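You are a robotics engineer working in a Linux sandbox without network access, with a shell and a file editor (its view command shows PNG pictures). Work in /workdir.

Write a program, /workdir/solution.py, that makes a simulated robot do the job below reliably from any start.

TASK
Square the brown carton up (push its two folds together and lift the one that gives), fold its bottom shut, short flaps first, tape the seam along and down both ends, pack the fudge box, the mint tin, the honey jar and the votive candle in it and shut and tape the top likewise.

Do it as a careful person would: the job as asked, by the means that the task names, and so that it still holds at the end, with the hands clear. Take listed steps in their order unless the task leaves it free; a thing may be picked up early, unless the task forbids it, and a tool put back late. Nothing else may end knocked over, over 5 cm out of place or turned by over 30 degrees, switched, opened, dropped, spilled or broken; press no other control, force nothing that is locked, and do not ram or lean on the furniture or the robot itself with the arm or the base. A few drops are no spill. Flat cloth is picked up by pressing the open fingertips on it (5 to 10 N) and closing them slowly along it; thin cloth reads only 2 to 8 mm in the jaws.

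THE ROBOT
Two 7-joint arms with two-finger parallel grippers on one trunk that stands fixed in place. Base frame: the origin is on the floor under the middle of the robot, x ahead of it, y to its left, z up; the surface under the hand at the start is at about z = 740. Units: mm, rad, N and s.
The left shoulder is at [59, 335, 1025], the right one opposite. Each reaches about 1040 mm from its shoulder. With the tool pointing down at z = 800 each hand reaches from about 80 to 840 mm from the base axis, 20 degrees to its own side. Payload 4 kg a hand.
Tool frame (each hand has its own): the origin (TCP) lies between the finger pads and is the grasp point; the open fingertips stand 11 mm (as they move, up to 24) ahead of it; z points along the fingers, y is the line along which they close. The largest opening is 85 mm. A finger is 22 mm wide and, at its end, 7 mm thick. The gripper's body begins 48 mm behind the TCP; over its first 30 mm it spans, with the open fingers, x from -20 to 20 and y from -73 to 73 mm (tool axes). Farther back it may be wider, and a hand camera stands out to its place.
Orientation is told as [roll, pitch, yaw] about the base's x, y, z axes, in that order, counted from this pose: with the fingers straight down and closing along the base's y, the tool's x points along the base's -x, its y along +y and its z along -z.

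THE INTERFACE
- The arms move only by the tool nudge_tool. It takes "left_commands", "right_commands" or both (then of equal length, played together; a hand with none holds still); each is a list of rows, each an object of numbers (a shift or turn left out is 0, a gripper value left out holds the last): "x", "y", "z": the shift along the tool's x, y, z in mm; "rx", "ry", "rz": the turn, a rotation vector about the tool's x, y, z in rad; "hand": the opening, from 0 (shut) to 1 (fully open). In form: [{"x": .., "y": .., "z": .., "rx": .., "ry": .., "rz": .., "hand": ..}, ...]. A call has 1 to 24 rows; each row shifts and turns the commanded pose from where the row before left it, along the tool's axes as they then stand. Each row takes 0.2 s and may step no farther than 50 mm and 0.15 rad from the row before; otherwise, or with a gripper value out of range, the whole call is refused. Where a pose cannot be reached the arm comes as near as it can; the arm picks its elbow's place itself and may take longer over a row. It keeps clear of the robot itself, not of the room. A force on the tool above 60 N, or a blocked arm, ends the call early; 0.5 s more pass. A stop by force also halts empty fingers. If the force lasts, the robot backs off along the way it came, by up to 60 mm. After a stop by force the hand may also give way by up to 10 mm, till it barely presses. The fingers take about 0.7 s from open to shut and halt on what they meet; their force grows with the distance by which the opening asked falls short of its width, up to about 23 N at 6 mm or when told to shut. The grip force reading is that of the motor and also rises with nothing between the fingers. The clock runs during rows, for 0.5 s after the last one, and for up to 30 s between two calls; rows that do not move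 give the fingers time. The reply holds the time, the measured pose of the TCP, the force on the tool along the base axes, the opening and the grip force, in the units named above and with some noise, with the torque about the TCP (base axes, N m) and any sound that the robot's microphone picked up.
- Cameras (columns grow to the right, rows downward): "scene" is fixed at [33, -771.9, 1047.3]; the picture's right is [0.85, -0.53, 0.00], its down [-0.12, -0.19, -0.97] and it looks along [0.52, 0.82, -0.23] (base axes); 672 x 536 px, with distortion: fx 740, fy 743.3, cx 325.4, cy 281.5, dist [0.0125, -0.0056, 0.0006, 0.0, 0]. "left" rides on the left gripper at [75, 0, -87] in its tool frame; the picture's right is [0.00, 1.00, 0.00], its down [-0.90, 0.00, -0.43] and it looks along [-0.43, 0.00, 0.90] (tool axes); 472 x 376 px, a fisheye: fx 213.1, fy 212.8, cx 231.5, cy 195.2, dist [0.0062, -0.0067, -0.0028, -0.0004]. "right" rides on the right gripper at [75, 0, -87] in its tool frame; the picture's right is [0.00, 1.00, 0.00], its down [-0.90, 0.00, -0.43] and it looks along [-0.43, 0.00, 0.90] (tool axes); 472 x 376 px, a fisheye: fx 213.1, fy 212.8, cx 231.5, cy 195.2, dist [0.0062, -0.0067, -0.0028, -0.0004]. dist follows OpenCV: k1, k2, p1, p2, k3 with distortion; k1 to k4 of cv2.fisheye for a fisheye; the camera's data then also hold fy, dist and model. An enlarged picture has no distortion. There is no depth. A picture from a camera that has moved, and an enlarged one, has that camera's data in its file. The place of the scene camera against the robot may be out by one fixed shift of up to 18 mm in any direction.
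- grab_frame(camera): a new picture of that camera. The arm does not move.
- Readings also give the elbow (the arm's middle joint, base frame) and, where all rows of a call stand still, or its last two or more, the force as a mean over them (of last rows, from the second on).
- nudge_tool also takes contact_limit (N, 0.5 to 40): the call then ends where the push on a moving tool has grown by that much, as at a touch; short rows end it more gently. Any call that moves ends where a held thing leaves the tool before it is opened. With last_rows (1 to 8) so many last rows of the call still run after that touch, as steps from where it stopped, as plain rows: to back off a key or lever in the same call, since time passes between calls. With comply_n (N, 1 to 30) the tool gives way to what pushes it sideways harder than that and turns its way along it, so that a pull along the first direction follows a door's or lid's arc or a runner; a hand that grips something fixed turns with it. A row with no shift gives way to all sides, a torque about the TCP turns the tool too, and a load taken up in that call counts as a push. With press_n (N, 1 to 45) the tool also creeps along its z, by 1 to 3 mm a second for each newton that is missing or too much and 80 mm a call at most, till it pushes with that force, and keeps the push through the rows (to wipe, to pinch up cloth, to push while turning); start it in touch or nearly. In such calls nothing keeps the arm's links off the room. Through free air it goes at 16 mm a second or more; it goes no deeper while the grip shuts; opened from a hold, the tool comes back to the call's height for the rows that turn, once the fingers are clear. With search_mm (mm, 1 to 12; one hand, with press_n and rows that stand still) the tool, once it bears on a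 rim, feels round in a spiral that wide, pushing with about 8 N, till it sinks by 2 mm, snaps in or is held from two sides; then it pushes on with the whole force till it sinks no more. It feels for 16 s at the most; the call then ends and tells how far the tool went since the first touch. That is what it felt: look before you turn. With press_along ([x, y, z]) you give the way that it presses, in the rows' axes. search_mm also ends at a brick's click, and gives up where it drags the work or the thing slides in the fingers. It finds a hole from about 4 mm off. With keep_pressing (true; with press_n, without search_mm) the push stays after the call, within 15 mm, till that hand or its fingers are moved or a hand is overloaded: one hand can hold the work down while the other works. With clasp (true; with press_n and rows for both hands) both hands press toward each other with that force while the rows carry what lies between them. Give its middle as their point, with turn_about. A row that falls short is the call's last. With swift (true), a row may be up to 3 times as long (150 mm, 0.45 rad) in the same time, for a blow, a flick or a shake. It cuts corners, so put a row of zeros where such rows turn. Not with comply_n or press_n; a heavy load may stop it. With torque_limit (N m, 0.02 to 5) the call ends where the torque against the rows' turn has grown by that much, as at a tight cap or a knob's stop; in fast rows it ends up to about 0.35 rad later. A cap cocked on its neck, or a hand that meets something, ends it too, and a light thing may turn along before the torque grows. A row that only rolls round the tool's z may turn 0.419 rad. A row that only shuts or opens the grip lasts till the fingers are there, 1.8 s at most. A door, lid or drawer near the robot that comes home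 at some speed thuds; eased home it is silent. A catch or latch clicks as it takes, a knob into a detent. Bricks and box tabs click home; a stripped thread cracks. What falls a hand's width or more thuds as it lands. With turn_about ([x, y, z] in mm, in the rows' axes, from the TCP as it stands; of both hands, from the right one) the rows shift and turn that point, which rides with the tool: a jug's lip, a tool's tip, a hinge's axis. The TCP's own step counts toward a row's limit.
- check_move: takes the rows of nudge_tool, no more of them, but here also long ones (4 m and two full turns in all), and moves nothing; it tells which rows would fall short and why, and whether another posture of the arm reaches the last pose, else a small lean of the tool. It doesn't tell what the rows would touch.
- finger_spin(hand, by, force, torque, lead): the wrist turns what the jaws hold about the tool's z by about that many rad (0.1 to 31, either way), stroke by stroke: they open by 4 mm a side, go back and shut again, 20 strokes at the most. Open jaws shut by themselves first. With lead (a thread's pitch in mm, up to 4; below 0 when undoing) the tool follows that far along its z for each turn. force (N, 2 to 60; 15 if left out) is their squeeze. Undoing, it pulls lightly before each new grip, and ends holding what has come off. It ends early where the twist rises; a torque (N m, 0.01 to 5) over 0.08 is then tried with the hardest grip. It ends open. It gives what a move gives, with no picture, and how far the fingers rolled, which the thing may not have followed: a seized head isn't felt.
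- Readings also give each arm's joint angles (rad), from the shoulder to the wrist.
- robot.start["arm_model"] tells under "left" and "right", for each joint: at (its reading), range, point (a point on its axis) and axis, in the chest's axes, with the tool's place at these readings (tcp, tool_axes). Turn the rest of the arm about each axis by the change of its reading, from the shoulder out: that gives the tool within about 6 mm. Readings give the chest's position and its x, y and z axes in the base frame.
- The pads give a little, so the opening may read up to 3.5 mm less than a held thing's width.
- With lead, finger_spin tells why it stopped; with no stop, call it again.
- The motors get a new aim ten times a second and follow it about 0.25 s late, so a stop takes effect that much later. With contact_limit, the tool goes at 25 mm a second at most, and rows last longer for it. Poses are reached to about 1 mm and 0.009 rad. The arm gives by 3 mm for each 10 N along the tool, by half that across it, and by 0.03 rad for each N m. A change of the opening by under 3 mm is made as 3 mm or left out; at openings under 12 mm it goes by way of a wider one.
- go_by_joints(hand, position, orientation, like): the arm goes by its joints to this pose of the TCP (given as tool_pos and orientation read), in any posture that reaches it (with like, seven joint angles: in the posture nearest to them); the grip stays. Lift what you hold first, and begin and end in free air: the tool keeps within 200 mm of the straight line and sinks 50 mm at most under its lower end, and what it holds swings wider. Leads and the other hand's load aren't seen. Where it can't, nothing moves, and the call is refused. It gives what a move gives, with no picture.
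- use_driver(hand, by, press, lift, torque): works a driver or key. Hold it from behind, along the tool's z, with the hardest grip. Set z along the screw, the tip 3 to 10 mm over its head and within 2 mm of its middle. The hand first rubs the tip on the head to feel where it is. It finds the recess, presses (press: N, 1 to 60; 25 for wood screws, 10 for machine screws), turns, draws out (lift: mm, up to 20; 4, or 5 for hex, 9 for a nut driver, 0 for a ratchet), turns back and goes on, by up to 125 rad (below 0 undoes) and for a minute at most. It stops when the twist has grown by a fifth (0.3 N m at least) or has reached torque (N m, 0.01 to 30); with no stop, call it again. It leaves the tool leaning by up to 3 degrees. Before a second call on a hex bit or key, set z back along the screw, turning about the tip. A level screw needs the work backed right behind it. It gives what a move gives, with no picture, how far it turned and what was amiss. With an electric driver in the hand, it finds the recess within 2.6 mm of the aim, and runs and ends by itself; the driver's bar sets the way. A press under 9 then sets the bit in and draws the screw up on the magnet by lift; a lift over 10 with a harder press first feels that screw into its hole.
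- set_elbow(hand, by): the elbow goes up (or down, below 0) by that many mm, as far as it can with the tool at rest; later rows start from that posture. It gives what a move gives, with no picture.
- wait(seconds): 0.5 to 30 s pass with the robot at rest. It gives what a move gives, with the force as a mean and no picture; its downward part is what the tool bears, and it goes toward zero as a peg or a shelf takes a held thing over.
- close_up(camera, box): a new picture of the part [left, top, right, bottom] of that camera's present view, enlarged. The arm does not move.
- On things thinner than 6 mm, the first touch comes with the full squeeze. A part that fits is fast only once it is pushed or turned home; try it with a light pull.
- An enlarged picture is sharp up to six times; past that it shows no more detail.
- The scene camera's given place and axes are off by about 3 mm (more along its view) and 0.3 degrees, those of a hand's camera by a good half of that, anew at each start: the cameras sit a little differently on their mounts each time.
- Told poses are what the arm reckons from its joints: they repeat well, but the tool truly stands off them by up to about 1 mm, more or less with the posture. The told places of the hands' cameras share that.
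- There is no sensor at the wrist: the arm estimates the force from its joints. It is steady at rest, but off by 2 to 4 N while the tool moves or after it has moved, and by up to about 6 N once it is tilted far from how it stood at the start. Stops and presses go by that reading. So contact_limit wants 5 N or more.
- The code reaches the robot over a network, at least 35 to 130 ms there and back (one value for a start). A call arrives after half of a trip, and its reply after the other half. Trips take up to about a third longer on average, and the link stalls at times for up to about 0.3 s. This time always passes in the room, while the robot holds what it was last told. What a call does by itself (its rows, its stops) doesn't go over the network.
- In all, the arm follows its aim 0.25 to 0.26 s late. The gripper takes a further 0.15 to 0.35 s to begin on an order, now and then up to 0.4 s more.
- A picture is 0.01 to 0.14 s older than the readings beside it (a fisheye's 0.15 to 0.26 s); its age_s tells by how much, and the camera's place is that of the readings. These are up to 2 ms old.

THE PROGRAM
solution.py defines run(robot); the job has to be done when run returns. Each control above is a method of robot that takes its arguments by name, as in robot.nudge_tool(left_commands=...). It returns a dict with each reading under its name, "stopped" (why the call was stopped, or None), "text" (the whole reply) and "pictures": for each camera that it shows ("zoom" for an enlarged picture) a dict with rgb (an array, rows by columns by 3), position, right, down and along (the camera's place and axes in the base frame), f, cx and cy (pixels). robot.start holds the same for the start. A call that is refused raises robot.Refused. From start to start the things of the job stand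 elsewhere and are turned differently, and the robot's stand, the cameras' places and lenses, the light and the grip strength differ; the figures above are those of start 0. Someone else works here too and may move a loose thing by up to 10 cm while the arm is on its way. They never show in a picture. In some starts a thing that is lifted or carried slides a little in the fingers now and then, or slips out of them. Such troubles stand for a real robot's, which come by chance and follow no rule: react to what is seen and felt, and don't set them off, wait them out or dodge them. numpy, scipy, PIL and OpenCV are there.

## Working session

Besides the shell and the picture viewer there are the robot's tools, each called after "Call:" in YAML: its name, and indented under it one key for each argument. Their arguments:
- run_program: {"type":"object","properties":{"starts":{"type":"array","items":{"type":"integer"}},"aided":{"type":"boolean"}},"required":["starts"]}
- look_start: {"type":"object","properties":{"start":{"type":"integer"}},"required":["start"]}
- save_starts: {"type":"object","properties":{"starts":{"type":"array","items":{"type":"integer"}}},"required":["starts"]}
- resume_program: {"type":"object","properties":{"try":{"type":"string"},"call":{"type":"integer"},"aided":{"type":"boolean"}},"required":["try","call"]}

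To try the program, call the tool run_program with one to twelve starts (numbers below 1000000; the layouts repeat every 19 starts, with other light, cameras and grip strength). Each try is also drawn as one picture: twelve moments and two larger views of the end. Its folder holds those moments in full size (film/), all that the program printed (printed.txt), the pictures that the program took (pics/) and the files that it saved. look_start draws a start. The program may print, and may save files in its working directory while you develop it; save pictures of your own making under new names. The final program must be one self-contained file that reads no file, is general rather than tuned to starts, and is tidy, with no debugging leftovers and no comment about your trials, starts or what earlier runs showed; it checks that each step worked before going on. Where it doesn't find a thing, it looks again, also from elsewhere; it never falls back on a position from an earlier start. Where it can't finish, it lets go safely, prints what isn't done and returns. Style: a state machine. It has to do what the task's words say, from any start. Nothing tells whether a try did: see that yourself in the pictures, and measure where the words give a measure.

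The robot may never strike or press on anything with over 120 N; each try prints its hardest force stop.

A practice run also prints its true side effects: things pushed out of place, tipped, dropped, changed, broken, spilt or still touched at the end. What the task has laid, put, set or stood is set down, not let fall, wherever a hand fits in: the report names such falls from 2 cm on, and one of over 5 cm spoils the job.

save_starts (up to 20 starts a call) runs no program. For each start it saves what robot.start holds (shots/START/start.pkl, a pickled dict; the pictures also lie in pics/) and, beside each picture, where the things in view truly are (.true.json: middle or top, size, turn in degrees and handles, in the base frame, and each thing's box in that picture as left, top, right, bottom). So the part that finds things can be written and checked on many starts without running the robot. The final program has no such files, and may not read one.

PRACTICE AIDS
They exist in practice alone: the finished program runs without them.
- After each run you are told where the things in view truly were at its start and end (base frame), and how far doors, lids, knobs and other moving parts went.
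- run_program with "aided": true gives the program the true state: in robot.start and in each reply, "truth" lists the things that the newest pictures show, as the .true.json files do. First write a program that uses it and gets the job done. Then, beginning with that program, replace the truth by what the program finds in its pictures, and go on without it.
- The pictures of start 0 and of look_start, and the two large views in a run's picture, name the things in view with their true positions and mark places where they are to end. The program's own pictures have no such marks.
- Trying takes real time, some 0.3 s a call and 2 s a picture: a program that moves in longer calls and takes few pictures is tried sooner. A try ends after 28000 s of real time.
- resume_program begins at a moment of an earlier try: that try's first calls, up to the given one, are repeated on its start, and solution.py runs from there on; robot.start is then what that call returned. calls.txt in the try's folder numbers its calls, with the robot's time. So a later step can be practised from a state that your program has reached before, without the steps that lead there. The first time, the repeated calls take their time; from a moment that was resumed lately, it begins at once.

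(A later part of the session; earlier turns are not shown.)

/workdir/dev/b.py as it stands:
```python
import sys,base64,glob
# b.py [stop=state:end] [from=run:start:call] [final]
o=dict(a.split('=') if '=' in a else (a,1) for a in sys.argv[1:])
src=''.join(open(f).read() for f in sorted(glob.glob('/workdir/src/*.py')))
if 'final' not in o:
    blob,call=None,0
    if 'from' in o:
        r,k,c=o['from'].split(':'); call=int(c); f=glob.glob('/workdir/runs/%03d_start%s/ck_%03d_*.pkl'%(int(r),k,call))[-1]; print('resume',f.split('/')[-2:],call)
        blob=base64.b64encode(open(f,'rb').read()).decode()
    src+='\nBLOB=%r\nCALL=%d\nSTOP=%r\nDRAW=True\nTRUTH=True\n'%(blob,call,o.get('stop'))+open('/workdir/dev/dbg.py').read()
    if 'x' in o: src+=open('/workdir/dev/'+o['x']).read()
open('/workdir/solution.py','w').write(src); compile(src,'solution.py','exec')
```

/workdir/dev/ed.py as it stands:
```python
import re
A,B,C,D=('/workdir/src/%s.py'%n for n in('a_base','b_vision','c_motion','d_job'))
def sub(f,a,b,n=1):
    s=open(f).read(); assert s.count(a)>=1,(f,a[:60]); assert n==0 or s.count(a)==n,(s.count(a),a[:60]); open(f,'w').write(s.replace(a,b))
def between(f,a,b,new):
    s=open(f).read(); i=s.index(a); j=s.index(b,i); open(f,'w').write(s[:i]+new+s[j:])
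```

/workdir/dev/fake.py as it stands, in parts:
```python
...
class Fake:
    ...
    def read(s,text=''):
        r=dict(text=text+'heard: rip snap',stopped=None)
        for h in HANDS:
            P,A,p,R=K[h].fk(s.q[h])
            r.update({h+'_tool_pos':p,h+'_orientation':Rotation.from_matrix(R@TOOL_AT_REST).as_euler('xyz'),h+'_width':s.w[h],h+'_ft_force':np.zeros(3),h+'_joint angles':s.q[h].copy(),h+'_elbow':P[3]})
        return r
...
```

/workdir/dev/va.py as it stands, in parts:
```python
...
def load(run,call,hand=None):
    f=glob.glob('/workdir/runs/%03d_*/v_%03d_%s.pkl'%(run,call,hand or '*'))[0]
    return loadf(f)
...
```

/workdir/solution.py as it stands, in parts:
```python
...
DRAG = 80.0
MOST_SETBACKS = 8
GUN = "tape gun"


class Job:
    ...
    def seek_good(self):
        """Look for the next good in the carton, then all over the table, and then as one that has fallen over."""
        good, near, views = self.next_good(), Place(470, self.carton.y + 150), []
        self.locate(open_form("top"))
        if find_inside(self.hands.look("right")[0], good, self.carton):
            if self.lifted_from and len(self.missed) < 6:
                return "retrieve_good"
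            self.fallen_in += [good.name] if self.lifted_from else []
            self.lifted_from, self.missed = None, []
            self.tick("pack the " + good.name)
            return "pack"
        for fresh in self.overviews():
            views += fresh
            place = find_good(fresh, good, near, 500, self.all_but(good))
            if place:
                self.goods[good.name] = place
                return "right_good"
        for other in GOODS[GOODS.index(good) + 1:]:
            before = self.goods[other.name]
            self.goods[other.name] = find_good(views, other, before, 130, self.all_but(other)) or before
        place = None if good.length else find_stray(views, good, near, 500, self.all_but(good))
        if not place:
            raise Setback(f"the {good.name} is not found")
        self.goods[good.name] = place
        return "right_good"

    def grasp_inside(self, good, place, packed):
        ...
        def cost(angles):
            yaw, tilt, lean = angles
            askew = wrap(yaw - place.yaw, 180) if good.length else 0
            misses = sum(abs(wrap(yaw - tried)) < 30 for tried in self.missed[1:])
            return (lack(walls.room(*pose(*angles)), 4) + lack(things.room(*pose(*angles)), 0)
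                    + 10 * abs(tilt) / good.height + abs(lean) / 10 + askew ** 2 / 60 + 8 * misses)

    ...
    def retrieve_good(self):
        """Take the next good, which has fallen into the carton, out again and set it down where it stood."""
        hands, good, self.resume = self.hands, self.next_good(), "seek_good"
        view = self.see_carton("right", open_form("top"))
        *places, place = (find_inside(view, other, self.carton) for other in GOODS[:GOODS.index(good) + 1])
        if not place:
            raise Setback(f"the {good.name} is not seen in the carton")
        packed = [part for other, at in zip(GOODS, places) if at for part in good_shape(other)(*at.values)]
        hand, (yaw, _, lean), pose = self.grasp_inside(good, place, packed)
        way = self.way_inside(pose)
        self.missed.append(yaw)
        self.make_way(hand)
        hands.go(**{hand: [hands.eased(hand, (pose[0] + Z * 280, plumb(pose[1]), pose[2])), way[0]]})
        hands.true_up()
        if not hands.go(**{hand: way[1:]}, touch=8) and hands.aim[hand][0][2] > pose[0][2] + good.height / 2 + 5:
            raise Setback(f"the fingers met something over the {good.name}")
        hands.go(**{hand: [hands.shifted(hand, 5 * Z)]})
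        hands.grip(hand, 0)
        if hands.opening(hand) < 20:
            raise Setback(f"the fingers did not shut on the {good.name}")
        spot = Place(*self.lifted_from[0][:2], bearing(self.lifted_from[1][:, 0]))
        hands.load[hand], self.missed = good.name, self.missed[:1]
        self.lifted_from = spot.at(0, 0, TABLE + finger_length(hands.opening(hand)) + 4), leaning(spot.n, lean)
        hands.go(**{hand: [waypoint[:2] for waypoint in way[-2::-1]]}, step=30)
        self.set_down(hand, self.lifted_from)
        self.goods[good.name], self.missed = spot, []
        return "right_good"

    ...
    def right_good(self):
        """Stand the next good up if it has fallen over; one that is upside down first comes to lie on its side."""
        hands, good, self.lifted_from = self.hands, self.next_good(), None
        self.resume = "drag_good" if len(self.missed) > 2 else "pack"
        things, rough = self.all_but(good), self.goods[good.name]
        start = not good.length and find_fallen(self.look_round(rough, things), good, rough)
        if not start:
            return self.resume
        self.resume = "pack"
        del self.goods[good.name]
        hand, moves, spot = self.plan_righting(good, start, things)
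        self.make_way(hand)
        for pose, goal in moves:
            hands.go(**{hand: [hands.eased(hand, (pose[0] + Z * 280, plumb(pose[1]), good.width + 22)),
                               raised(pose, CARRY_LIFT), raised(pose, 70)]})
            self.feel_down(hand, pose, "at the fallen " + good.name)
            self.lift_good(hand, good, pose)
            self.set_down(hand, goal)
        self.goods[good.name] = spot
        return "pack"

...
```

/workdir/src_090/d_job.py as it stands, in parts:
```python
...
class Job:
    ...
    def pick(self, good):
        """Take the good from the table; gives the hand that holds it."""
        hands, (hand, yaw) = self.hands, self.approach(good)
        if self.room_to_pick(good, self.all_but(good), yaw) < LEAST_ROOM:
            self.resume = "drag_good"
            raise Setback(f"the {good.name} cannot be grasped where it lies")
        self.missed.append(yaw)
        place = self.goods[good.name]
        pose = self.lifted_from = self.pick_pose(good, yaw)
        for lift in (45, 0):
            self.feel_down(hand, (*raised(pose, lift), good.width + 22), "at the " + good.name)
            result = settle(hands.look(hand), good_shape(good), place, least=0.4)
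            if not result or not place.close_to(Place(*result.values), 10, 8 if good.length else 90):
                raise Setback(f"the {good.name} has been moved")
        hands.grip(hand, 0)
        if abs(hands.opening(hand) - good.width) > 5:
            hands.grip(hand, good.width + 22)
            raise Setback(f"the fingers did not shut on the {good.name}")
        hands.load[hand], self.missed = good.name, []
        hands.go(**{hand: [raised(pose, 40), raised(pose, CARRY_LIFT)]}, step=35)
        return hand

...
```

```bash
cd /workdir/runs; grep -E "STATE|GRASP|SETBACK|LAID|MOVED|HELD|TXT|INSIDE votive|retrieve_good:" 100_start214/log.txt | sed -e 's/ q\[.*//' | cut -c1-130 | head -50
```

```text
STATE pack top call 302 carton [ 456. -247.    0.] station [ 450. -250.    0.]
STATE seek_good top call 302 carton [ 456. -247.    0.] station [ 450. -250.    0.]
   INSIDE votive candle true [38.  -8.8 25. ] yaw 70 tilt 90 err [ 2.  -1.2] 88
STATE retrieve_good top call 307 carton [ 456.2 -247.4   -1.2] station [ 450. -250.    0.]
   INSIDE votive candle true [37.6 -8.9 25. ] yaw 70 tilt 90 err [ 1.1 -1.3] -88
   GRASP votive candle right yaw 45 tilt -7 lean 21 walls -4 others -3 z 27
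 #313 t542 retrieve_good:1961  R F[-1 0 0] e[1 1 0] g64
    MOVED fudge box [ 423. -236.  761.] [ 426. -239.  761.] yaw 94.0 tilt 3
    MOVED mint tin [ 430. -322.  760.] [ 436. -325.  760.] yaw -150.0 tilt 0
    MOVED votive candle [ 494. -257.  765.] [ 498. -258.  765.] yaw 71.0 tilt 90
 #314 t552 retrieve_good:1963  R F[-2 -1 4] e[-1 -1 1] g64
    MOVED honey jar [ 508. -215.  768.] [ 511. -216.  768.] yaw 102.0 tilt 6
 #315 t552 retrieve_good:1965  R F[-0 0 -1] e[-0 -0 0] g64
 #316 t554 retrieve_good:1966  R F[2 -1 1] e[-0 -1 1] g53
    HELD votive candle [ 1.4 -0.2  8.3] tilt 90
 #318 t558 retrieve_good:1972  R F[2 0 -2] e[-1 -1 -0] g53
    TXT stopped in row 2 (right hand): the force on the tool changed by as much as was asked; the commanded pose now lies on the r
    LAID votive candle None [296.  18. 762.] yaw 99.0 tilt 90
STATE right_good top call 323 carton [ 456.6 -247.4   -1.1] station [ 450. -250.    0.]
    HELD votive candle [-0.9 -0.1 10.1] tilt 90
    LAID votive candle None [368.  57. 762.] yaw -135.0 tilt 90
    HELD votive candle [-1.1  0.4 10.5] tilt 90
    LAID votive candle None [371.  59. 759.] yaw -143.0 tilt 0
STATE pack top call 360 carton [ 456.6 -247.4   -1.1] station [ 450. -250.    0.]
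    HELD votive candle [ 1.8 -0.4 13.6] tilt 0
    LAID votive candle None [ 498. -272.  768.] yaw -118.0 tilt 15
    MOVED votive candle [ 498. -272.  768.] [ 503. -273.  765.] yaw -118.0 tilt 7
   INSIDE votive candle true [ 39.7 -24.5  25. ] yaw -119 tilt 7 err [0.6 3.4] 31
STATE pack top call 385 carton [ 462.9 -249.     0.7] station [ 450. -250.    0.]
STATE fold_short top call 385 carton [ 462.9 -249.     0.7] station [ 450. -250.    0.]
```

```bash
cd /workdir/dev; cat > e102.py <<'E'
from ed import *
sub(D,'for tried in self.missed[1:])','for tried in self.missed)')
sub(D,'hands.load[hand], self.missed = good.name, self.missed[:1]','hands.load[hand], self.missed = good.name, []')
sub(D,'self.goods[good.name], self.missed = spot, []','self.goods[good.name] = spot')
sub(D,'''            if self.lifted_from and len(self.missed) < 6:
                return "retrieve_good"
            self.fallen_in += [good.name] if self.lifted_from else []
            self.lifted_from, self.missed = None, []
''','''            if self.lifted_from and len(self.missed) < MOST_GRASPS_INSIDE:
                return "retrieve_good"
            if self.lifted_from:
                self.fallen_in.append(good.name)
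            self.lifted_from, self.missed = None, []
''')
sub(D,'MOST_SETBACKS = 8\n','MOST_SETBACKS = 8\nMOST_GRASPS_INSIDE = 6\n')
E
python3 e102.py; python3 b.py final; cp ../solution.py final_101.py; rm -rf ../src_101; cp -r ../src ../src_101; awk 'length>120' ../solution.py; wc -l ../solution.py; diff final_096.py ../solution.py; python3 - <<'E'
import ast,builtins,symtable
src=open('/workdir/solution.py').read(); t=ast.parse(src)
top={n.name for n in t.body if isinstance(n,(ast.FunctionDef,ast.ClassDef))}|{x.id for n in t.body if isinstance(n,ast.Assign) for y in n.targets for x in ast.walk(y) if isinstance(x,ast.Name)}|{(a.asname or a.name) for n in t.body if isinstance(n,(ast.Import,ast.ImportFrom)) for a in n.names}
def walk(s):
    for y in s.get_symbols():
        if y.is_global() and y.is_referenced() and y.get_name() not in top and not hasattr(builtins,y.get_name()): print('undefined',y.get_name(),s.get_name())
    for c in s.get_children(): walk(c)
walk(symtable.symtable(src,'s','exec'))
used={n.id for n in ast.walk(t) if isinstance(n,ast.Name) and isinstance(n.ctx,ast.Load)}
print('unused',top-used)
E
```

```text
2070 ../solution.py
35a36
> FLOOR = TABLE + 1.5 * BOARD
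57a59
> FLANKS = {"honey jar": ["honey", "bare tin"], "votive candle": ["bare tin"]}
82a85
>     "honey": ((0.62, 0.90), (0.85, 1.40), 0.22, (-0.9, 0.6)),
139a143,147
> def leaning(camera, lean):
>     """The tool's axes with the camera towards that side, and the fingers off the vertical by lean towards it."""
>     return frame(camera * sin(lean) - Z * cos(lean), camera)
> 
> 
231a240,246
> def wall_parts(carton):
>     """The open carton's walls and flaps as they stand about a hand in it."""
>     half_n, half_t, zs = HALF_WIDTH - BOARD, HALF_LENGTH - BOARD, (TABLE, TOP["top"] + FLAP - BOARD)
>     return [(carton.world(slab(ns, ts, zs)), "card") for s in (1, -1)
>             for ns, ts in (((s * half_n, s * 200), (-200, 200)), ((-200, 200), (s * half_t, s * 200)))]
> 
> 
680,689c695,706
< def colour_inside(view, good, carton):
<     """The greatest share of the good's colour in a patch of its size over the carton's floor."""
<     grid = carton.world(slab(range(-60, 61, 2), range(-96, 97, 2), (TABLE + BOARD + good.height,)))
<     grid = grid.reshape(61, -1, 3)
<     return max(cv2.blur(view.sample(colour, grid) * view.sample("seen", grid), (15, 15)).max()
<                for colour in colours_of(good))
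< 
< 
< def lies_inside(view, good, carton):
<     return colour_inside(view, good, carton) > 0.25
---
> def find_inside(view, good, carton):
>     """The middle and the long way of the good's colour over the carton's floor, or None if it is not there."""
>     grid = carton.world(slab(range(-70, 71, 2), range(-104, 105, 2), (FLOOR + good.height,))).reshape(71, -1, 3)
>     colours = colours_of(good) + FLANKS.get(good.name, [])
>     shares = np.max([view.sample(colour, grid) for colour in colours], axis=0) * view.sample("seen", grid)
>     patches = cv2.blur(shares, (15, 15), borderType=cv2.BORDER_CONSTANT)
>     if patches.max() < 0.2:
>         return None
>     peak = grid[np.unravel_index(patches.argmax(), patches.shape)]
>     near = np.linalg.norm(grid - peak, axis=-1) < (good.length or good.width)
>     points = grid[near & (shares > 0.5 * patches.max())][:, :2].astype(np.float32)
>     return Place(*points.mean(axis=0), bearing(np.linalg.eigh(np.cov(points.T))[1][:, 1]))
965a983
> MOST_GRASPS_INSIDE = 6
983c1001
<         self.goods, self.missed = {}, []
---
>         self.goods, self.missed, self.fallen_in = {}, [], []
997a1016
>         missing += [f"set the {name} down (it fell into the carton)" for name in self.fallen_in]
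1743c1762
<     def leaning(self, good, camera):
---
>     def axes_at(self, good, camera):
1745c1764
<         return frame(-Z * cos(good.lean) + np.sign(good.slot[1]) * camera * sin(good.lean), camera)
---
>         return leaning(camera, np.sign(good.slot[1]) * good.lean)
1748c1767
<         return self.goods[good.name].at(0, 0, TABLE + self.grip_height(good)), self.leaning(good, heading(yaw))
---
>         return self.goods[good.name].at(0, 0, TABLE + self.grip_height(good)), self.axes_at(good, heading(yaw))
1754,1756c1773,1775
<         height = 1.5 * BOARD + lift + self.grip_height(good) * cos(tilt) + good.width / 2 * sin(abs(tilt))
<         return (carton.at(across * share, along, TABLE + height),
<                 turn(carton.t, -tilt) @ self.leaning(good, -np.sign(along) * carton.t))
---
>         height = lift + self.grip_height(good) * cos(tilt) + good.width / 2 * sin(abs(tilt))
>         return (carton.at(across * share, along, FLOOR + height),
>                 turn(carton.t, -tilt) @ self.axes_at(good, -np.sign(along) * carton.t))
1868c1887
<         """Look for the next good all over the table, then in the carton, and then as one that has fallen over."""
---
>         """Look for the next good in the carton, then all over the table, and then as one that has fallen over."""
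1869a1889,1897
>         self.locate(open_form("top"))
>         if find_inside(self.hands.look("right")[0], good, self.carton):
>             if self.lifted_from and len(self.missed) < MOST_GRASPS_INSIDE:
>                 return "retrieve_good"
>             if self.lifted_from:
>                 self.fallen_in.append(good.name)
>             self.lifted_from, self.missed = None, []
>             self.tick("pack the " + good.name)
>             return "pack"
1876,1879d1903
<         self.locate(open_form("top"))
<         if lies_inside(self.hands.look("right")[0], good, self.carton):
<             self.tick("pack the " + good.name)
<             return "pack"
1888a1913,1978
>     def grasp_inside(self, good, place, packed):
>         """The hand, its (yaw, tilt, lean) and its waypoint at a good in the carton, with the most room there."""
>         walls, things = Obstacles(wall_parts(self.carton)), Obstacles(wall_parts(self.carton) + packed)
>         foot = max([FLOOR] + [points[:, 2].max() for points, _ in packed
>                               if Obstacles([(points, None)]).distance(place.at(0, 0, FLOOR + 10)[None])[0] < -5])
>         opening = good.width + 20
> 
>         def pose(yaw, tilt, lean):
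>             height = finger_length(opening) + opening / 2 * sin(abs(tilt))
>             return (place.at(0, 0, foot + height) + heading(yaw) * sin(lean) * (good.height / 2 - height),
>                     turn(heading(yaw), tilt) @ leaning(heading(yaw), lean), opening)
> 
>         def cost(angles):
>             yaw, tilt, lean = angles
>             askew = wrap(yaw - place.yaw, 180) if good.length else 0
>             misses = sum(abs(wrap(yaw - tried)) < 30 for tried in self.missed)
>             return (lack(walls.room(*pose(*angles)), 4) + lack(things.room(*pose(*angles)), 0)
>                     + 10 * abs(tilt) / good.height + abs(lean) / 10 + askew ** 2 / 60 + 8 * misses)
> 
>         def effort(grasp):
>             arm, waypoint = self.hands.arms[grasp[0]], pose(*grasp[1])
>             roll = abs(arm.roll(waypoint[0], plumb(waypoint[1])) - arm.middle_roll)
>             way = [waypoint, raised(waypoint, CARRY_LIFT), self.lifted_from]
>             return cost(grasp[1]) + 2 * arm.strain(way) + lack(140, roll) / 3
>         slants = range(-28, 29, 7)
>         best = [min(product([self.carton.yaw + yaw], slants, slants), key=cost) for yaw in range(0, 360, 15)]
>         hand, angles = min(product(HANDS, best), key=effort)
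>         return hand, angles, pose(*angles)
> 
>     def way_inside(self, pose):
>         """The waypoints down into the carton to that pose, each shifted as far as it takes to clear the walls."""
>         walls, shifts = Obstacles(wall_parts(self.carton)), slab(range(-16, 17, 4), range(-16, 17, 4), (0,))
>         way = []
>         for lift in range(220, 40, -20):
>             choices = [(pose[0] + shift + Z * lift, *pose[1:]) for shift in shifts]
>             way.append(min(choices, key=lambda at: lack(walls.room(*at), 10) + norm((at[0] - pose[0])[:2]) / 5))
>         return way + [pose]
> 
>     def retrieve_good(self):
>         """Take the next good, which has fallen into the carton, out again and set it down where it stood."""
>         hands, good, self.resume = self.hands, self.next_good(), "seek_good"
>         view = self.see_carton("right", open_form("top"))
>         *places, place = (find_inside(view, other, self.carton) for other in GOODS[:GOODS.index(good) + 1])
>         if not place:
>             raise Setback(f"the {good.name} is not seen in the carton")
>         packed = [part for other, at in zip(GOODS, places) if at for part in good_shape(other)(*at.values)]
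>         hand, (yaw, _, lean), pose = self.grasp_inside(good, place, packed)
>         way = self.way_inside(pose)
>         self.missed.append(yaw)
>         self.make_way(hand)
>         hands.go(**{hand: [hands.eased(hand, (pose[0] + Z * 280, plumb(pose[1]), pose[2])), way[0]]})
>         hands.true_up()
>         if not hands.go(**{hand: way[1:]}, touch=8) and hands.aim[hand][0][2] > pose[0][2] + good.height / 2 + 5:
>             raise Setback(f"the fingers met something over the {good.name}")
>         hands.go(**{hand: [hands.shifted(hand, 5 * Z)]})
>         hands.grip(hand, 0)
>         if hands.opening(hand) < 20:
>             raise Setback(f"the fingers did not shut on the {good.name}")
>         spot = Place(*self.lifted_from[0][:2], bearing(self.lifted_from[1][:, 0]))
>         hands.load[hand], self.missed = good.name, []
>         self.lifted_from = spot.at(0, 0, TABLE + finger_length(hands.opening(hand)) + 4), leaning(spot.n, lean)
>         hands.go(**{hand: [waypoint[:2] for waypoint in way[-2::-1]]}, step=30)
>         self.set_down(hand, self.lifted_from)
>         self.goods[good.name] = spot
>         return "right_good"
> 
1969c2059
<         if not lies_inside(self.see_carton(hand, open_form("top")), good, self.carton):
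---
>         if not find_inside(self.see_carton(hand, open_form("top")), good, self.carton):
undefined n top
undefined t top
undefined z top
unused {'run'}
```

Call:
run_program:
  starts: [216,217,218,219,220,221,222,223,224,225,226,227]

```text
start 216: the program ran to its end; ended at 697 s after 427 calls; force stops 0; side effects: none; picture: runs/101_start216/film.png
truly, at the start (base frame, mm): brown carton middle [502.0, -146.0, 742.0], turned -113.0 degrees; fudge box middle [540.0, 170.0, 755.0], turned 110.0 degrees; brown carton inside top [461.0, -129.0, 818.0], turned -113.0 degrees; mint tin middle [455.0, 71.0, 752.0], turned -73.0 degrees; honey jar middle [565.0, 45.0, 761.0], turned 3.0 degrees; votive candle middle [656.0, 103.0, 759.0], turned 38.0 degrees; brown carton back wall middle [444.0, -284.0, 751.0], turned to 178.0 degrees (shut 90.0, open 0.0); brown carton back top flap middle [525.0, -319.0, 751.0], turned to 0.0 degrees (shut 90.0, open 0.0); brown carton left wall middle [516.0, -114.0, 748.0], turned to 2.0 degrees (shut 90.0, open 0.0); brown carton front top flap middle [584.0, -181.0, 742.0], turned to 0.0 degrees (shut 90.0, open 0.0); brown carton back bottom flap middle [362.0, -249.0, 751.0], turned to 0.0 degrees (shut 90.0, open 0.0); brown carton left top flap middle [594.0, -147.0, 748.0], turned to 0.0 degrees (shut 90.0, open 0.0); brown carton front bottom flap middle [421.0, -111.0, 742.0], turned to 0.0 degrees (shut 90.0, open 0.0); brown carton left bottom flap middle [438.0, -81.0, 748.0], turned to 0.0 degrees (shut 90.0, open 0.0); leaflet middle [854.0, -205.0, 873.0], turned -88.0 degrees
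truly, at the end (base frame, mm): brown carton middle [521.0, -197.0, 792.0], turned -91.0 degrees; fudge box middle [416.0, -181.0, 761.0], turned 88.0 degrees; brown carton inside top [445.0, -196.0, 748.0], turned -91.0 degrees; mint tin middle [457.0, -14.0, 752.0], turned 31.0 degrees; honey jar middle [565.0, 45.0, 761.0], turned 3.0 degrees; votive candle middle [656.0, 103.0, 759.0], turned 38.0 degrees; brown carton left top flap middle [445.0, -87.0, 877.0], turned to -0.0 degrees (shut 90.0, open 0.0); brown carton left wall middle [445.0, -87.0, 792.0], turned to 87.4 degrees (shut 90.0, open 0.0); brown carton front top flap middle [521.0, -197.0, 881.0], turned to 0.4 degrees (shut 90.0, open 0.0); brown carton back top flap middle [369.0, -202.0, 881.0], turned to 1.3 degrees (shut 90.0, open 0.0); brown carton left bottom flap middle [447.0, -125.0, 746.0], turned to 89.9 degrees (shut 90.0, open 0.0); brown carton back wall middle [368.0, -202.0, 792.0], turned to 92.6 degrees (shut 90.0, open 0.0); brown carton front bottom flap middle [483.0, -196.0, 742.0], turned to 90.2 degrees (shut 90.0, open 0.0); brown carton back bottom flap middle [406.0, -202.0, 742.0], turned to 90.3 degrees (shut 90.0, open 0.0); brown carton right top flap middle [444.0, -311.0, 877.0], turned to 0.0 degrees (shut 90.0, open 0.0); brown carton right bottom flap middle [442.0, -273.0, 746.0], turned to 90.0 degrees (shut 90.0, open 0.0)
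truly, parts that move: brown carton back wall turns from 90 (shut) to 0 (open) degrees: 178 at the start, 45 to 178 on the way, 92.6 at the end; brown carton back top flap turns from 90 (shut) to 0 (open) degrees: 0 at the start, 0 to 1.6 on the way, 1.3 at the end; brown carton left wall turns from 90 (shut) to 0 (open) degrees: 2 at the start, 2 to 135 on the way, 87.4 at the end; brown carton front top flap turns from 90 (shut) to 0 (open) degrees: 0 at the start, 0 to 1 on the way, 0.4 at the end; brown carton back bottom flap turns from 90 (shut) to 0 (open) degrees: 0 at the start, 0 to 90.4 on the way, 90.3 at the end; brown carton left top flap turns from 90 (shut) to 0 (open) degrees: 0 at the start, 0 to 0 on the way, -0 at the end; brown carton front bottom flap turns from 90 (shut) to 0 (open) degrees: 0 at the start, 0 to 90.4 on the way, 90.2 at the end; brown carton left bottom flap turns from 90 (shut) to 0 (open) degrees: 0 at the start, 0 to 150.7 on the way, 89.9 at the end
pack (top): the mint tin slipped out of the left hand
pack (top): the mint tin has been moved
pack (top): the mint tin is not where it was
pack (top): the mint tin has been moved
pack (top): the mint tin has been moved
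pack (top): the mint tin has been moved
pack (top): the mint tin has been moved
pack (top): the mint tin has been moved
pack (top): the mint tin has been moved
Not done: pack the mint tin, pack the honey jar, pack the votive candle, fold the top shut, tape the top

start 217: the program ran to its end; ended at 719 s after 368 calls; force stops 0; side effects: none; picture: runs/101_start217/film.png
truly, at the start (base frame, mm): brown carton middle [385.0, -75.0, 742.0], turned -90.0 degrees; fudge box middle [570.0, 153.0, 755.0], turned -160.0 degrees; brown carton inside top [340.0, -75.0, 818.0], turned -90.0 degrees; mint tin middle [381.0, 174.0, 752.0], turned -168.0 degrees; honey jar middle [494.0, 275.0, 761.0], turned 158.0 degrees; votive candle middle [243.0, 197.0, 759.0], turned -108.0 degrees; brown carton left top flap middle [470.0, -40.0, 748.0], turned to 0.0 degrees (shut 90.0, open 0.0); brown carton front top flap middle [474.0, -75.0, 742.0], turned to 0.0 degrees (shut 90.0, open 0.0); brown carton left wall middle [385.0, -40.0, 748.0], turned to 2.0 degrees (shut 90.0, open 0.0); brown carton back top flap middle [474.0, -225.0, 751.0], turned to 0.0 degrees (shut 90.0, open 0.0); brown carton back wall middle [385.0, -225.0, 751.0], turned to 178.0 degrees (shut 90.0, open 0.0); brown carton left bottom flap middle [300.0, -40.0, 748.0], turned to 0.0 degrees (shut 90.0, open 0.0); brown carton front bottom flap middle [296.0, -75.0, 742.0], turned to 0.0 degrees (shut 90.0, open 0.0); marker pen middle [820.0, 350.0, 749.0], turned -58.0 degrees; leaflet middle [729.0, -150.0, 873.0], turned -90.0 degrees; brown carton back bottom flap middle [296.0, -225.0, 751.0], turned to 0.0 degrees (shut 90.0, open 0.0)
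truly, at the end (base frame, mm): brown carton middle [531.0, -195.0, 792.0], turned -90.0 degrees; green tape gun middle [393.0, -488.0, 769.0], turned 10.0 degrees; brown carton right top flap middle [452.0, -272.0, 839.0], turned to 90.8 degrees (shut 90.0, open 0.0); brown carton left top flap middle [456.0, -124.0, 838.0], turned to 91.4 degrees (shut 90.0, open 0.0); brown carton right wall middle [453.0, -310.0, 792.0], turned to 87.4 degrees (shut 90.0, open 0.0); brown carton left wall middle [454.0, -86.0, 792.0], turned to 87.4 degrees (shut 90.0, open 0.0); brown carton back top flap middle [415.0, -201.0, 843.0], turned to 90.2 degrees (shut 90.0, open 0.0); brown carton front top flap middle [493.0, -195.0, 843.0], turned to 90.3 degrees (shut 90.0, open 0.0)
truly, parts that move: brown carton left top flap turns from 90 (shut) to 0 (open) degrees: 0 at the start, 0 to 152 on the way, 91.4 at the end; brown carton front top flap turns from 90 (shut) to 0 (open) degrees: 0 at the start, -0.4 to 90.3 on the way, 90.3 at the end; brown carton left wall turns from 90 (shut) to 0 (open) degrees: 2 at the start, 2 to 135 on the way, 87.4 at the end; brown carton back top flap turns from 90 (shut) to 0 (open) degrees: 0 at the start, -0.2 to 90.3 on the way, 90.2 at the end; brown carton back wall turns from 90 (shut) to 0 (open) degrees: 178 at the start, 45 to 178 on the way, 92.6 at the end; brown carton left bottom flap turns from 90 (shut) to 0 (open) degrees: 0 at the start, 0 to 150.7 on the way, 89.7 at the end; brown carton front bottom flap turns from 90 (shut) to 0 (open) degrees: 0 at the start, 0 to 90.3 on the way, 90 at the end; brown carton back bottom flap turns from 90 (shut) to 0 (open) degrees: 0 at the start, 0 to 90.4 on the way, 90 at the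 end
The carton is packed and taped.

start 218: the program ran to its end; ended at 755 s after 380 calls; force stops 0; side effects: none; picture: runs/101_start218/film.png
truly, at the start (base frame, mm): brown carton middle [566.0, 84.0, 742.0], turned -95.0 degrees; fudge box middle [519.0, 400.0, 755.0], turned -129.0 degrees; brown carton inside top [522.0, 88.0, 818.0], turned -95.0 degrees; mint tin middle [371.0, 146.0, 752.0], turned 138.0 degrees; honey jar middle [661.0, 246.0, 761.0], turned 72.0 degrees; votive candle middle [583.0, 252.0, 759.0], turned 179.0 degrees; brown carton back bottom flap middle [465.0, -58.0, 751.0], turned to 0.0 degrees (shut 90.0, open 0.0); brown carton right bottom flap middle [466.0, -94.0, 744.0], turned to -0.0 degrees (shut 90.0, open 0.0); brown carton front bottom flap middle [478.0, 91.0, 742.0], turned to 0.0 degrees (shut 90.0, open 0.0); brown carton left bottom flap middle [484.0, 126.0, 748.0], turned to 0.0 degrees (shut 90.0, open 0.0); brown carton back wall middle [554.0, -66.0, 751.0], turned to 178.0 degrees (shut 90.0, open 0.0); brown carton left wall middle [569.0, 119.0, 748.0], turned to 2.0 degrees (shut 90.0, open 0.0); brown carton back top flap middle [642.0, -73.0, 751.0], turned to 0.0 degrees (shut 90.0, open 0.0); brown carton front top flap middle [655.0, 77.0, 742.0], turned to 0.0 degrees (shut 90.0, open 0.0); brown carton left top flap middle [654.0, 112.0, 748.0], turned to 0.0 degrees (shut 90.0, open 0.0)
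truly, at the end (base frame, mm): brown carton middle [498.0, -167.0, 792.0], turned -90.0 degrees; brown carton right top flap middle [420.0, -244.0, 839.0], turned to 90.8 degrees (shut 90.0, open 0.0); brown carton left top flap middle [423.0, -97.0, 839.0], turned to 90.6 degrees (shut 90.0, open 0.0); brown carton right wall middle [422.0, -282.0, 792.0], turned to 87.5 degrees (shut 90.0, open 0.0); green tape gun middle [533.0, -406.0, 769.0], turned 24.0 degrees; brown carton left wall middle [421.0, -58.0, 792.0], turned to 87.5 degrees (shut 90.0, open 0.0); brown carton back top flap middle [383.0, -174.0, 843.0], turned to 90.2 degrees (shut 90.0, open 0.0); brown carton front top flap middle [460.0, -167.0, 843.0], turned to 90.3 degrees (shut 90.0, open 0.0)
truly, parts that move: brown carton back bottom flap turns from 90 (shut) to 0 (open) degrees: 0 at the start, 0 to 90.4 on the way, 90 at the end; brown carton right bottom flap turns from 90 (shut) to 0 (open) degrees: -0 at the start, -0 to 151.8 on the way, 89.7 at the end; brown carton front bottom flap turns from 90 (shut) to 0 (open) degrees: 0 at the start, 0 to 90.4 on the way, 90 at the end; brown carton left bottom flap turns from 90 (shut) to 0 (open) degrees: 0 at the start, 0 to 150.5 on the way, 89.7 at the end; brown carton back wall turns from 90 (shut) to 0 (open) degrees: 178 at the start, 45 to 178 on the way, 92.5 at the end; brown carton left wall turns from 90 (shut) to 0 (open) degrees: 2 at the start, 2 to 135 on the way, 87.5 at the end; brown carton back top flap turns from 90 (shut) to 0 (open) degrees: 0 at the start, -0.1 to 90.4 on the way, 90.2 at the end; brown carton front top flap turns from 90 (shut) to 0 (open) degrees: 0 at the start, 0 to 90.3 on the way, 90.3 at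 the end
The carton is packed and taped.

start 219: the program ran to its end; ended at 855 s after 452 calls; force stops 0; side effects: none; picture: runs/101_start219/film.png
truly, at the start (base frame, mm): brown carton middle [494.0, -64.0, 742.0], turned -96.0 degrees; fudge box middle [671.0, 163.0, 755.0], turned -94.0 degrees; brown carton inside top [450.0, -59.0, 818.0], turned -96.0 degrees; mint tin middle [508.0, 191.0, 752.0], turned 98.0 degrees; honey jar middle [660.0, 296.0, 761.0], turned 48.0 degrees; votive candle middle [502.0, 307.0, 759.0], turned 74.0 degrees; brown carton back wall middle [478.0, -213.0, 751.0], turned to 178.0 degrees (shut 90.0, open 0.0); brown carton back top flap middle [566.0, -222.0, 751.0], turned to 0.0 degrees (shut 90.0, open 0.0); brown carton front top flap middle [582.0, -73.0, 742.0], turned to 0.0 degrees (shut 90.0, open 0.0); brown carton left wall middle [498.0, -29.0, 748.0], turned to 2.0 degrees (shut 90.0, open 0.0); brown carton left top flap middle [582.0, -38.0, 748.0], turned to 0.0 degrees (shut 90.0, open 0.0); brown carton back bottom flap middle [390.0, -204.0, 751.0], turned to 0.0 degrees (shut 90.0, open 0.0); brown carton front bottom flap middle [406.0, -55.0, 742.0], turned to 0.0 degrees (shut 90.0, open 0.0); brown carton right bottom flap middle [390.0, -239.0, 744.0], turned to -0.0 degrees (shut 90.0, open 0.0); brown carton left bottom flap middle [413.0, -20.0, 748.0], turned to 0.0 degrees (shut 90.0, open 0.0); green tape gun middle [573.0, -411.0, 769.0], turned -6.0 degrees
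truly, at the end (base frame, mm): brown carton middle [526.0, -186.0, 792.0], turned -90.0 degrees; brown carton right top flap middle [448.0, -263.0, 839.0], turned to 90.6 degrees (shut 90.0, open 0.0); brown carton left top flap middle [451.0, -116.0, 838.0], turned to 91.8 degrees (shut 90.0, open 0.0); brown carton right wall middle [450.0, -302.0, 792.0], turned to 87.5 degrees (shut 90.0, open 0.0); brown carton left wall middle [449.0, -78.0, 792.0], turned to 87.5 degrees (shut 90.0, open 0.0); green tape gun middle [581.0, -414.0, 769.0], turned -8.0 degrees; brown carton back top flap middle [411.0, -193.0, 843.0], turned to 90.2 degrees (shut 90.0, open 0.0); brown carton front top flap middle [488.0, -186.0, 843.0], turned to 90.3 degrees (shut 90.0, open 0.0)
truly, parts that move: brown carton back wall turns from 90 (shut) to 0 (open) degrees: 178 at the start, 45 to 178 on the way, 92.5 at the end; brown carton back top flap turns from 90 (shut) to 0 (open) degrees: 0 at the start, 0 to 90.4 on the way, 90.2 at the end; brown carton front top flap turns from 90 (shut) to 0 (open) degrees: 0 at the start, -0.2 to 90.4 on the way, 90.3 at the end; brown carton left wall turns from 90 (shut) to 0 (open) degrees: 2 at the start, 2 to 135 on the way, 87.5 at the end; brown carton left top flap turns from 90 (shut) to 0 (open) degrees: 0 at the start, 0 to 152.6 on the way, 91.8 at the end; brown carton back bottom flap turns from 90 (shut) to 0 (open) degrees: 0 at the start, 0 to 90.4 on the way, 90 at the end; brown carton front bottom flap turns from 90 (shut) to 0 (open) degrees: 0 at the start, 0 to 90.3 on the way, 90 at the end; brown carton right bottom flap turns from 90 (shut) to 0 (open) degrees: -0 at the start, -0 to 154.4 on the way, 89.7 at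 the end
tape (bottom): the tape gun slipped out of the right hand
spot_gun (bottom): the tape gun does not lie where it did
pack (top): the fudge box has been moved
The carton is packed and taped.

start 220: the program ran to its end; ended at 698 s after 365 calls; force stops 0; side effects: none; picture: runs/101_start220/film.png
truly, at the start (base frame, mm): brown carton middle [345.0, -185.0, 742.0], turned -77.0 degrees; fudge box middle [286.0, 29.0, 755.0], turned -17.0 degrees; brown carton inside top [302.0, -195.0, 818.0], turned -77.0 degrees; mint tin middle [517.0, 77.0, 752.0], turned -99.0 degrees; honey jar middle [345.0, 124.0, 761.0], turned -25.0 degrees; votive candle middle [482.0, -32.0, 759.0], turned -95.0 degrees; brown carton left top flap middle [420.0, -131.0, 748.0], turned to 0.0 degrees (shut 90.0, open 0.0); brown carton back top flap middle [466.0, -310.0, 751.0], turned to 0.0 degrees (shut 90.0, open 0.0); brown carton back wall middle [380.0, -331.0, 751.0], turned to 178.0 degrees (shut 90.0, open 0.0); brown carton front top flap middle [431.0, -164.0, 742.0], turned to 0.0 degrees (shut 90.0, open 0.0); brown carton right wall middle [388.0, -365.0, 744.0], turned to 2.0 degrees (shut 90.0, open 0.0); brown carton left wall middle [337.0, -151.0, 748.0], turned to 2.0 degrees (shut 90.0, open 0.0); brown carton back bottom flap middle [293.0, -351.0, 751.0], turned to 0.0 degrees (shut 90.0, open 0.0); leaflet middle [720.0, -260.0, 873.0], turned -90.0 degrees; brown carton right bottom flap middle [305.0, -384.0, 744.0], turned to -0.0 degrees (shut 90.0, open 0.0); green tape gun middle [391.0, -519.0, 769.0], turned -16.0 degrees
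truly, at the end (base frame, mm): brown carton middle [532.0, -225.0, 792.0], turned -90.0 degrees; green tape gun middle [396.0, -519.0, 769.0], turned -15.0 degrees; brown carton right top flap middle [453.0, -302.0, 839.0], turned to 90.7 degrees (shut 90.0, open 0.0); brown carton left top flap middle [457.0, -154.0, 838.0], turned to 91.9 degrees (shut 90.0, open 0.0); brown carton right wall middle [454.0, -340.0, 792.0], turned to 87.5 degrees (shut 90.0, open 0.0); brown carton left wall middle [456.0, -116.0, 792.0], turned to 87.5 degrees (shut 90.0, open 0.0); brown carton back top flap middle [416.0, -231.0, 843.0], turned to 90.2 degrees (shut 90.0, open 0.0); brown carton front top flap middle [494.0, -225.0, 843.0], turned to 90.3 degrees (shut 90.0, open 0.0)
truly, parts that move: brown carton left top flap turns from 90 (shut) to 0 (open) degrees: 0 at the start, 0 to 152.6 on the way, 91.9 at the end; brown carton back top flap turns from 90 (shut) to 0 (open) degrees: 0 at the start, 0 to 90.4 on the way, 90.2 at the end; brown carton back wall turns from 90 (shut) to 0 (open) degrees: 178 at the start, 45 to 178 on the way, 92.5 at the end; brown carton front top flap turns from 90 (shut) to 0 (open) degrees: 0 at the start, -1.5 to 90.4 on the way, 90.3 at the end; brown carton right wall turns from 90 (shut) to 0 (open) degrees: 2 at the start, 2 to 135 on the way, 87.5 at the end; brown carton left wall turns from 90 (shut) to 0 (open) degrees: 2 at the start, 2 to 135 on the way, 87.5 at the end; brown carton back bottom flap turns from 90 (shut) to 0 (open) degrees: 0 at the start, 0 to 90.4 on the way, 90 at the end; brown carton right bottom flap turns from 90 (shut) to 0 (open) degrees: -0 at the start, -0 to 152.7 on the way, 89.7 at the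 end
The carton is packed and taped.

start 221: the program ran to its end; ended at 738 s after 389 calls; force stops 0; side effects: none; picture: runs/101_start221/film.png
truly, at the start (base frame, mm): brown carton middle [538.0, -158.0, 742.0], turned -90.0 degrees; fudge box middle [675.0, 30.0, 755.0], turned -12.0 degrees; brown carton inside top [493.0, -158.0, 818.0], turned -90.0 degrees; mint tin middle [417.0, 68.0, 752.0], turned -161.0 degrees; honey jar middle [363.0, -56.0, 761.0], turned 69.0 degrees; votive candle middle [446.0, 232.0, 759.0], turned -146.0 degrees; brown carton back bottom flap middle [448.0, -308.0, 751.0], turned to 0.0 degrees (shut 90.0, open 0.0); brown carton back wall middle [537.0, -308.0, 751.0], turned to 178.0 degrees (shut 90.0, open 0.0); brown carton right bottom flap middle [452.0, -343.0, 744.0], turned to -0.0 degrees (shut 90.0, open 0.0); brown carton right wall middle [537.0, -344.0, 744.0], turned to 2.0 degrees (shut 90.0, open 0.0); brown carton front bottom flap middle [449.0, -158.0, 742.0], turned to 0.0 degrees (shut 90.0, open 0.0); brown carton back top flap middle [626.0, -309.0, 751.0], turned to 0.0 degrees (shut 90.0, open 0.0); brown carton left bottom flap middle [453.0, -123.0, 748.0], turned to 0.0 degrees (shut 90.0, open 0.0); brown carton right top flap middle [622.0, -344.0, 744.0], turned to -0.0 degrees (shut 90.0, open 0.0); brown carton left wall middle [538.0, -123.0, 748.0], turned to 2.0 degrees (shut 90.0, open 0.0); green tape gun middle [513.0, -517.0, 769.0], turned 8.0 degrees
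truly, at the end (base frame, mm): brown carton middle [524.0, -256.0, 792.0], turned -90.0 degrees; green tape gun middle [521.0, -518.0, 769.0], turned 8.0 degrees; brown carton right top flap middle [446.0, -333.0, 839.0], turned to 90.6 degrees (shut 90.0, open 0.0); brown carton left top flap middle [449.0, -185.0, 838.0], turned to 92.3 degrees (shut 90.0, open 0.0); brown carton right wall middle [448.0, -371.0, 792.0], turned to 87.4 degrees (shut 90.0, open 0.0); brown carton left wall middle [447.0, -147.0, 792.0], turned to 87.4 degrees (shut 90.0, open 0.0); brown carton back top flap middle [409.0, -262.0, 843.0], turned to 90.2 degrees (shut 90.0, open 0.0); brown carton front top flap middle [486.0, -256.0, 843.0], turned to 90.4 degrees (shut 90.0, open 0.0)
truly, parts that move: brown carton back bottom flap turns from 90 (shut) to 0 (open) degrees: 0 at the start, 0 to 90.4 on the way, 90 at the end; brown carton back wall turns from 90 (shut) to 0 (open) degrees: 178 at the start, 45 to 178 on the way, 92.6 at the end; brown carton right bottom flap turns from 90 (shut) to 0 (open) degrees: -0 at the start, -0 to 153.8 on the way, 89.7 at the end; brown carton right wall turns from 90 (shut) to 0 (open) degrees: 2 at the start, 2 to 135 on the way, 87.4 at the end; brown carton front bottom flap turns from 90 (shut) to 0 (open) degrees: 0 at the start, 0 to 90.3 on the way, 90 at the end; brown carton back top flap turns from 90 (shut) to 0 (open) degrees: 0 at the start, 0 to 90.4 on the way, 90.2 at the end; brown carton left bottom flap turns from 90 (shut) to 0 (open) degrees: 0 at the start, 0 to 150.5 on the way, 89.7 at the end; brown carton right top flap turns from 90 (shut) to 0 (open) degrees: -0 at the start, -0 to 150.6 on the way, 90.6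 at the end
tape (top): the tape gun slipped out of the right hand
The carton is packed and taped.

start 222: the program ran to its end; ended at 721 s after 372 calls; force stops 0; side effects: none; picture: runs/101_start222/film.png
truly, at the start (base frame, mm): brown carton middle [344.0, -186.0, 742.0], turned -71.0 degrees; fudge box middle [607.0, 204.0, 755.0], turned -28.0 degrees; brown carton inside top [301.0, -200.0, 818.0], turned -71.0 degrees; mint tin middle [345.0, 160.0, 752.0], turned -91.0 degrees; honey jar middle [438.0, 36.0, 761.0], turned -8.0 degrees; votive candle middle [536.0, -83.0, 759.0], turned 161.0 degrees; brown carton back top flap middle [476.0, -299.0, 751.0], turned to 0.0 degrees (shut 90.0, open 0.0); green tape gun middle [430.0, -526.0, 769.0], turned 24.0 degrees; brown carton right wall middle [403.0, -361.0, 744.0], turned to 2.0 degrees (shut 90.0, open 0.0); brown carton back wall middle [391.0, -328.0, 751.0], turned to 178.0 degrees (shut 90.0, open 0.0); brown carton right bottom flap middle [322.0, -388.0, 744.0], turned to -0.0 degrees (shut 90.0, open 0.0); brown carton back bottom flap middle [307.0, -356.0, 751.0], turned to 0.0 degrees (shut 90.0, open 0.0); brown carton front top flap middle [428.0, -157.0, 742.0], turned to 0.0 degrees (shut 90.0, open 0.0); leaflet middle [721.0, -125.0, 873.0], turned -99.0 degrees; brown carton left top flap middle [413.0, -125.0, 748.0], turned to 0.0 degrees (shut 90.0, open 0.0); brown carton left wall middle [332.0, -152.0, 748.0], turned to 2.0 degrees (shut 90.0, open 0.0)
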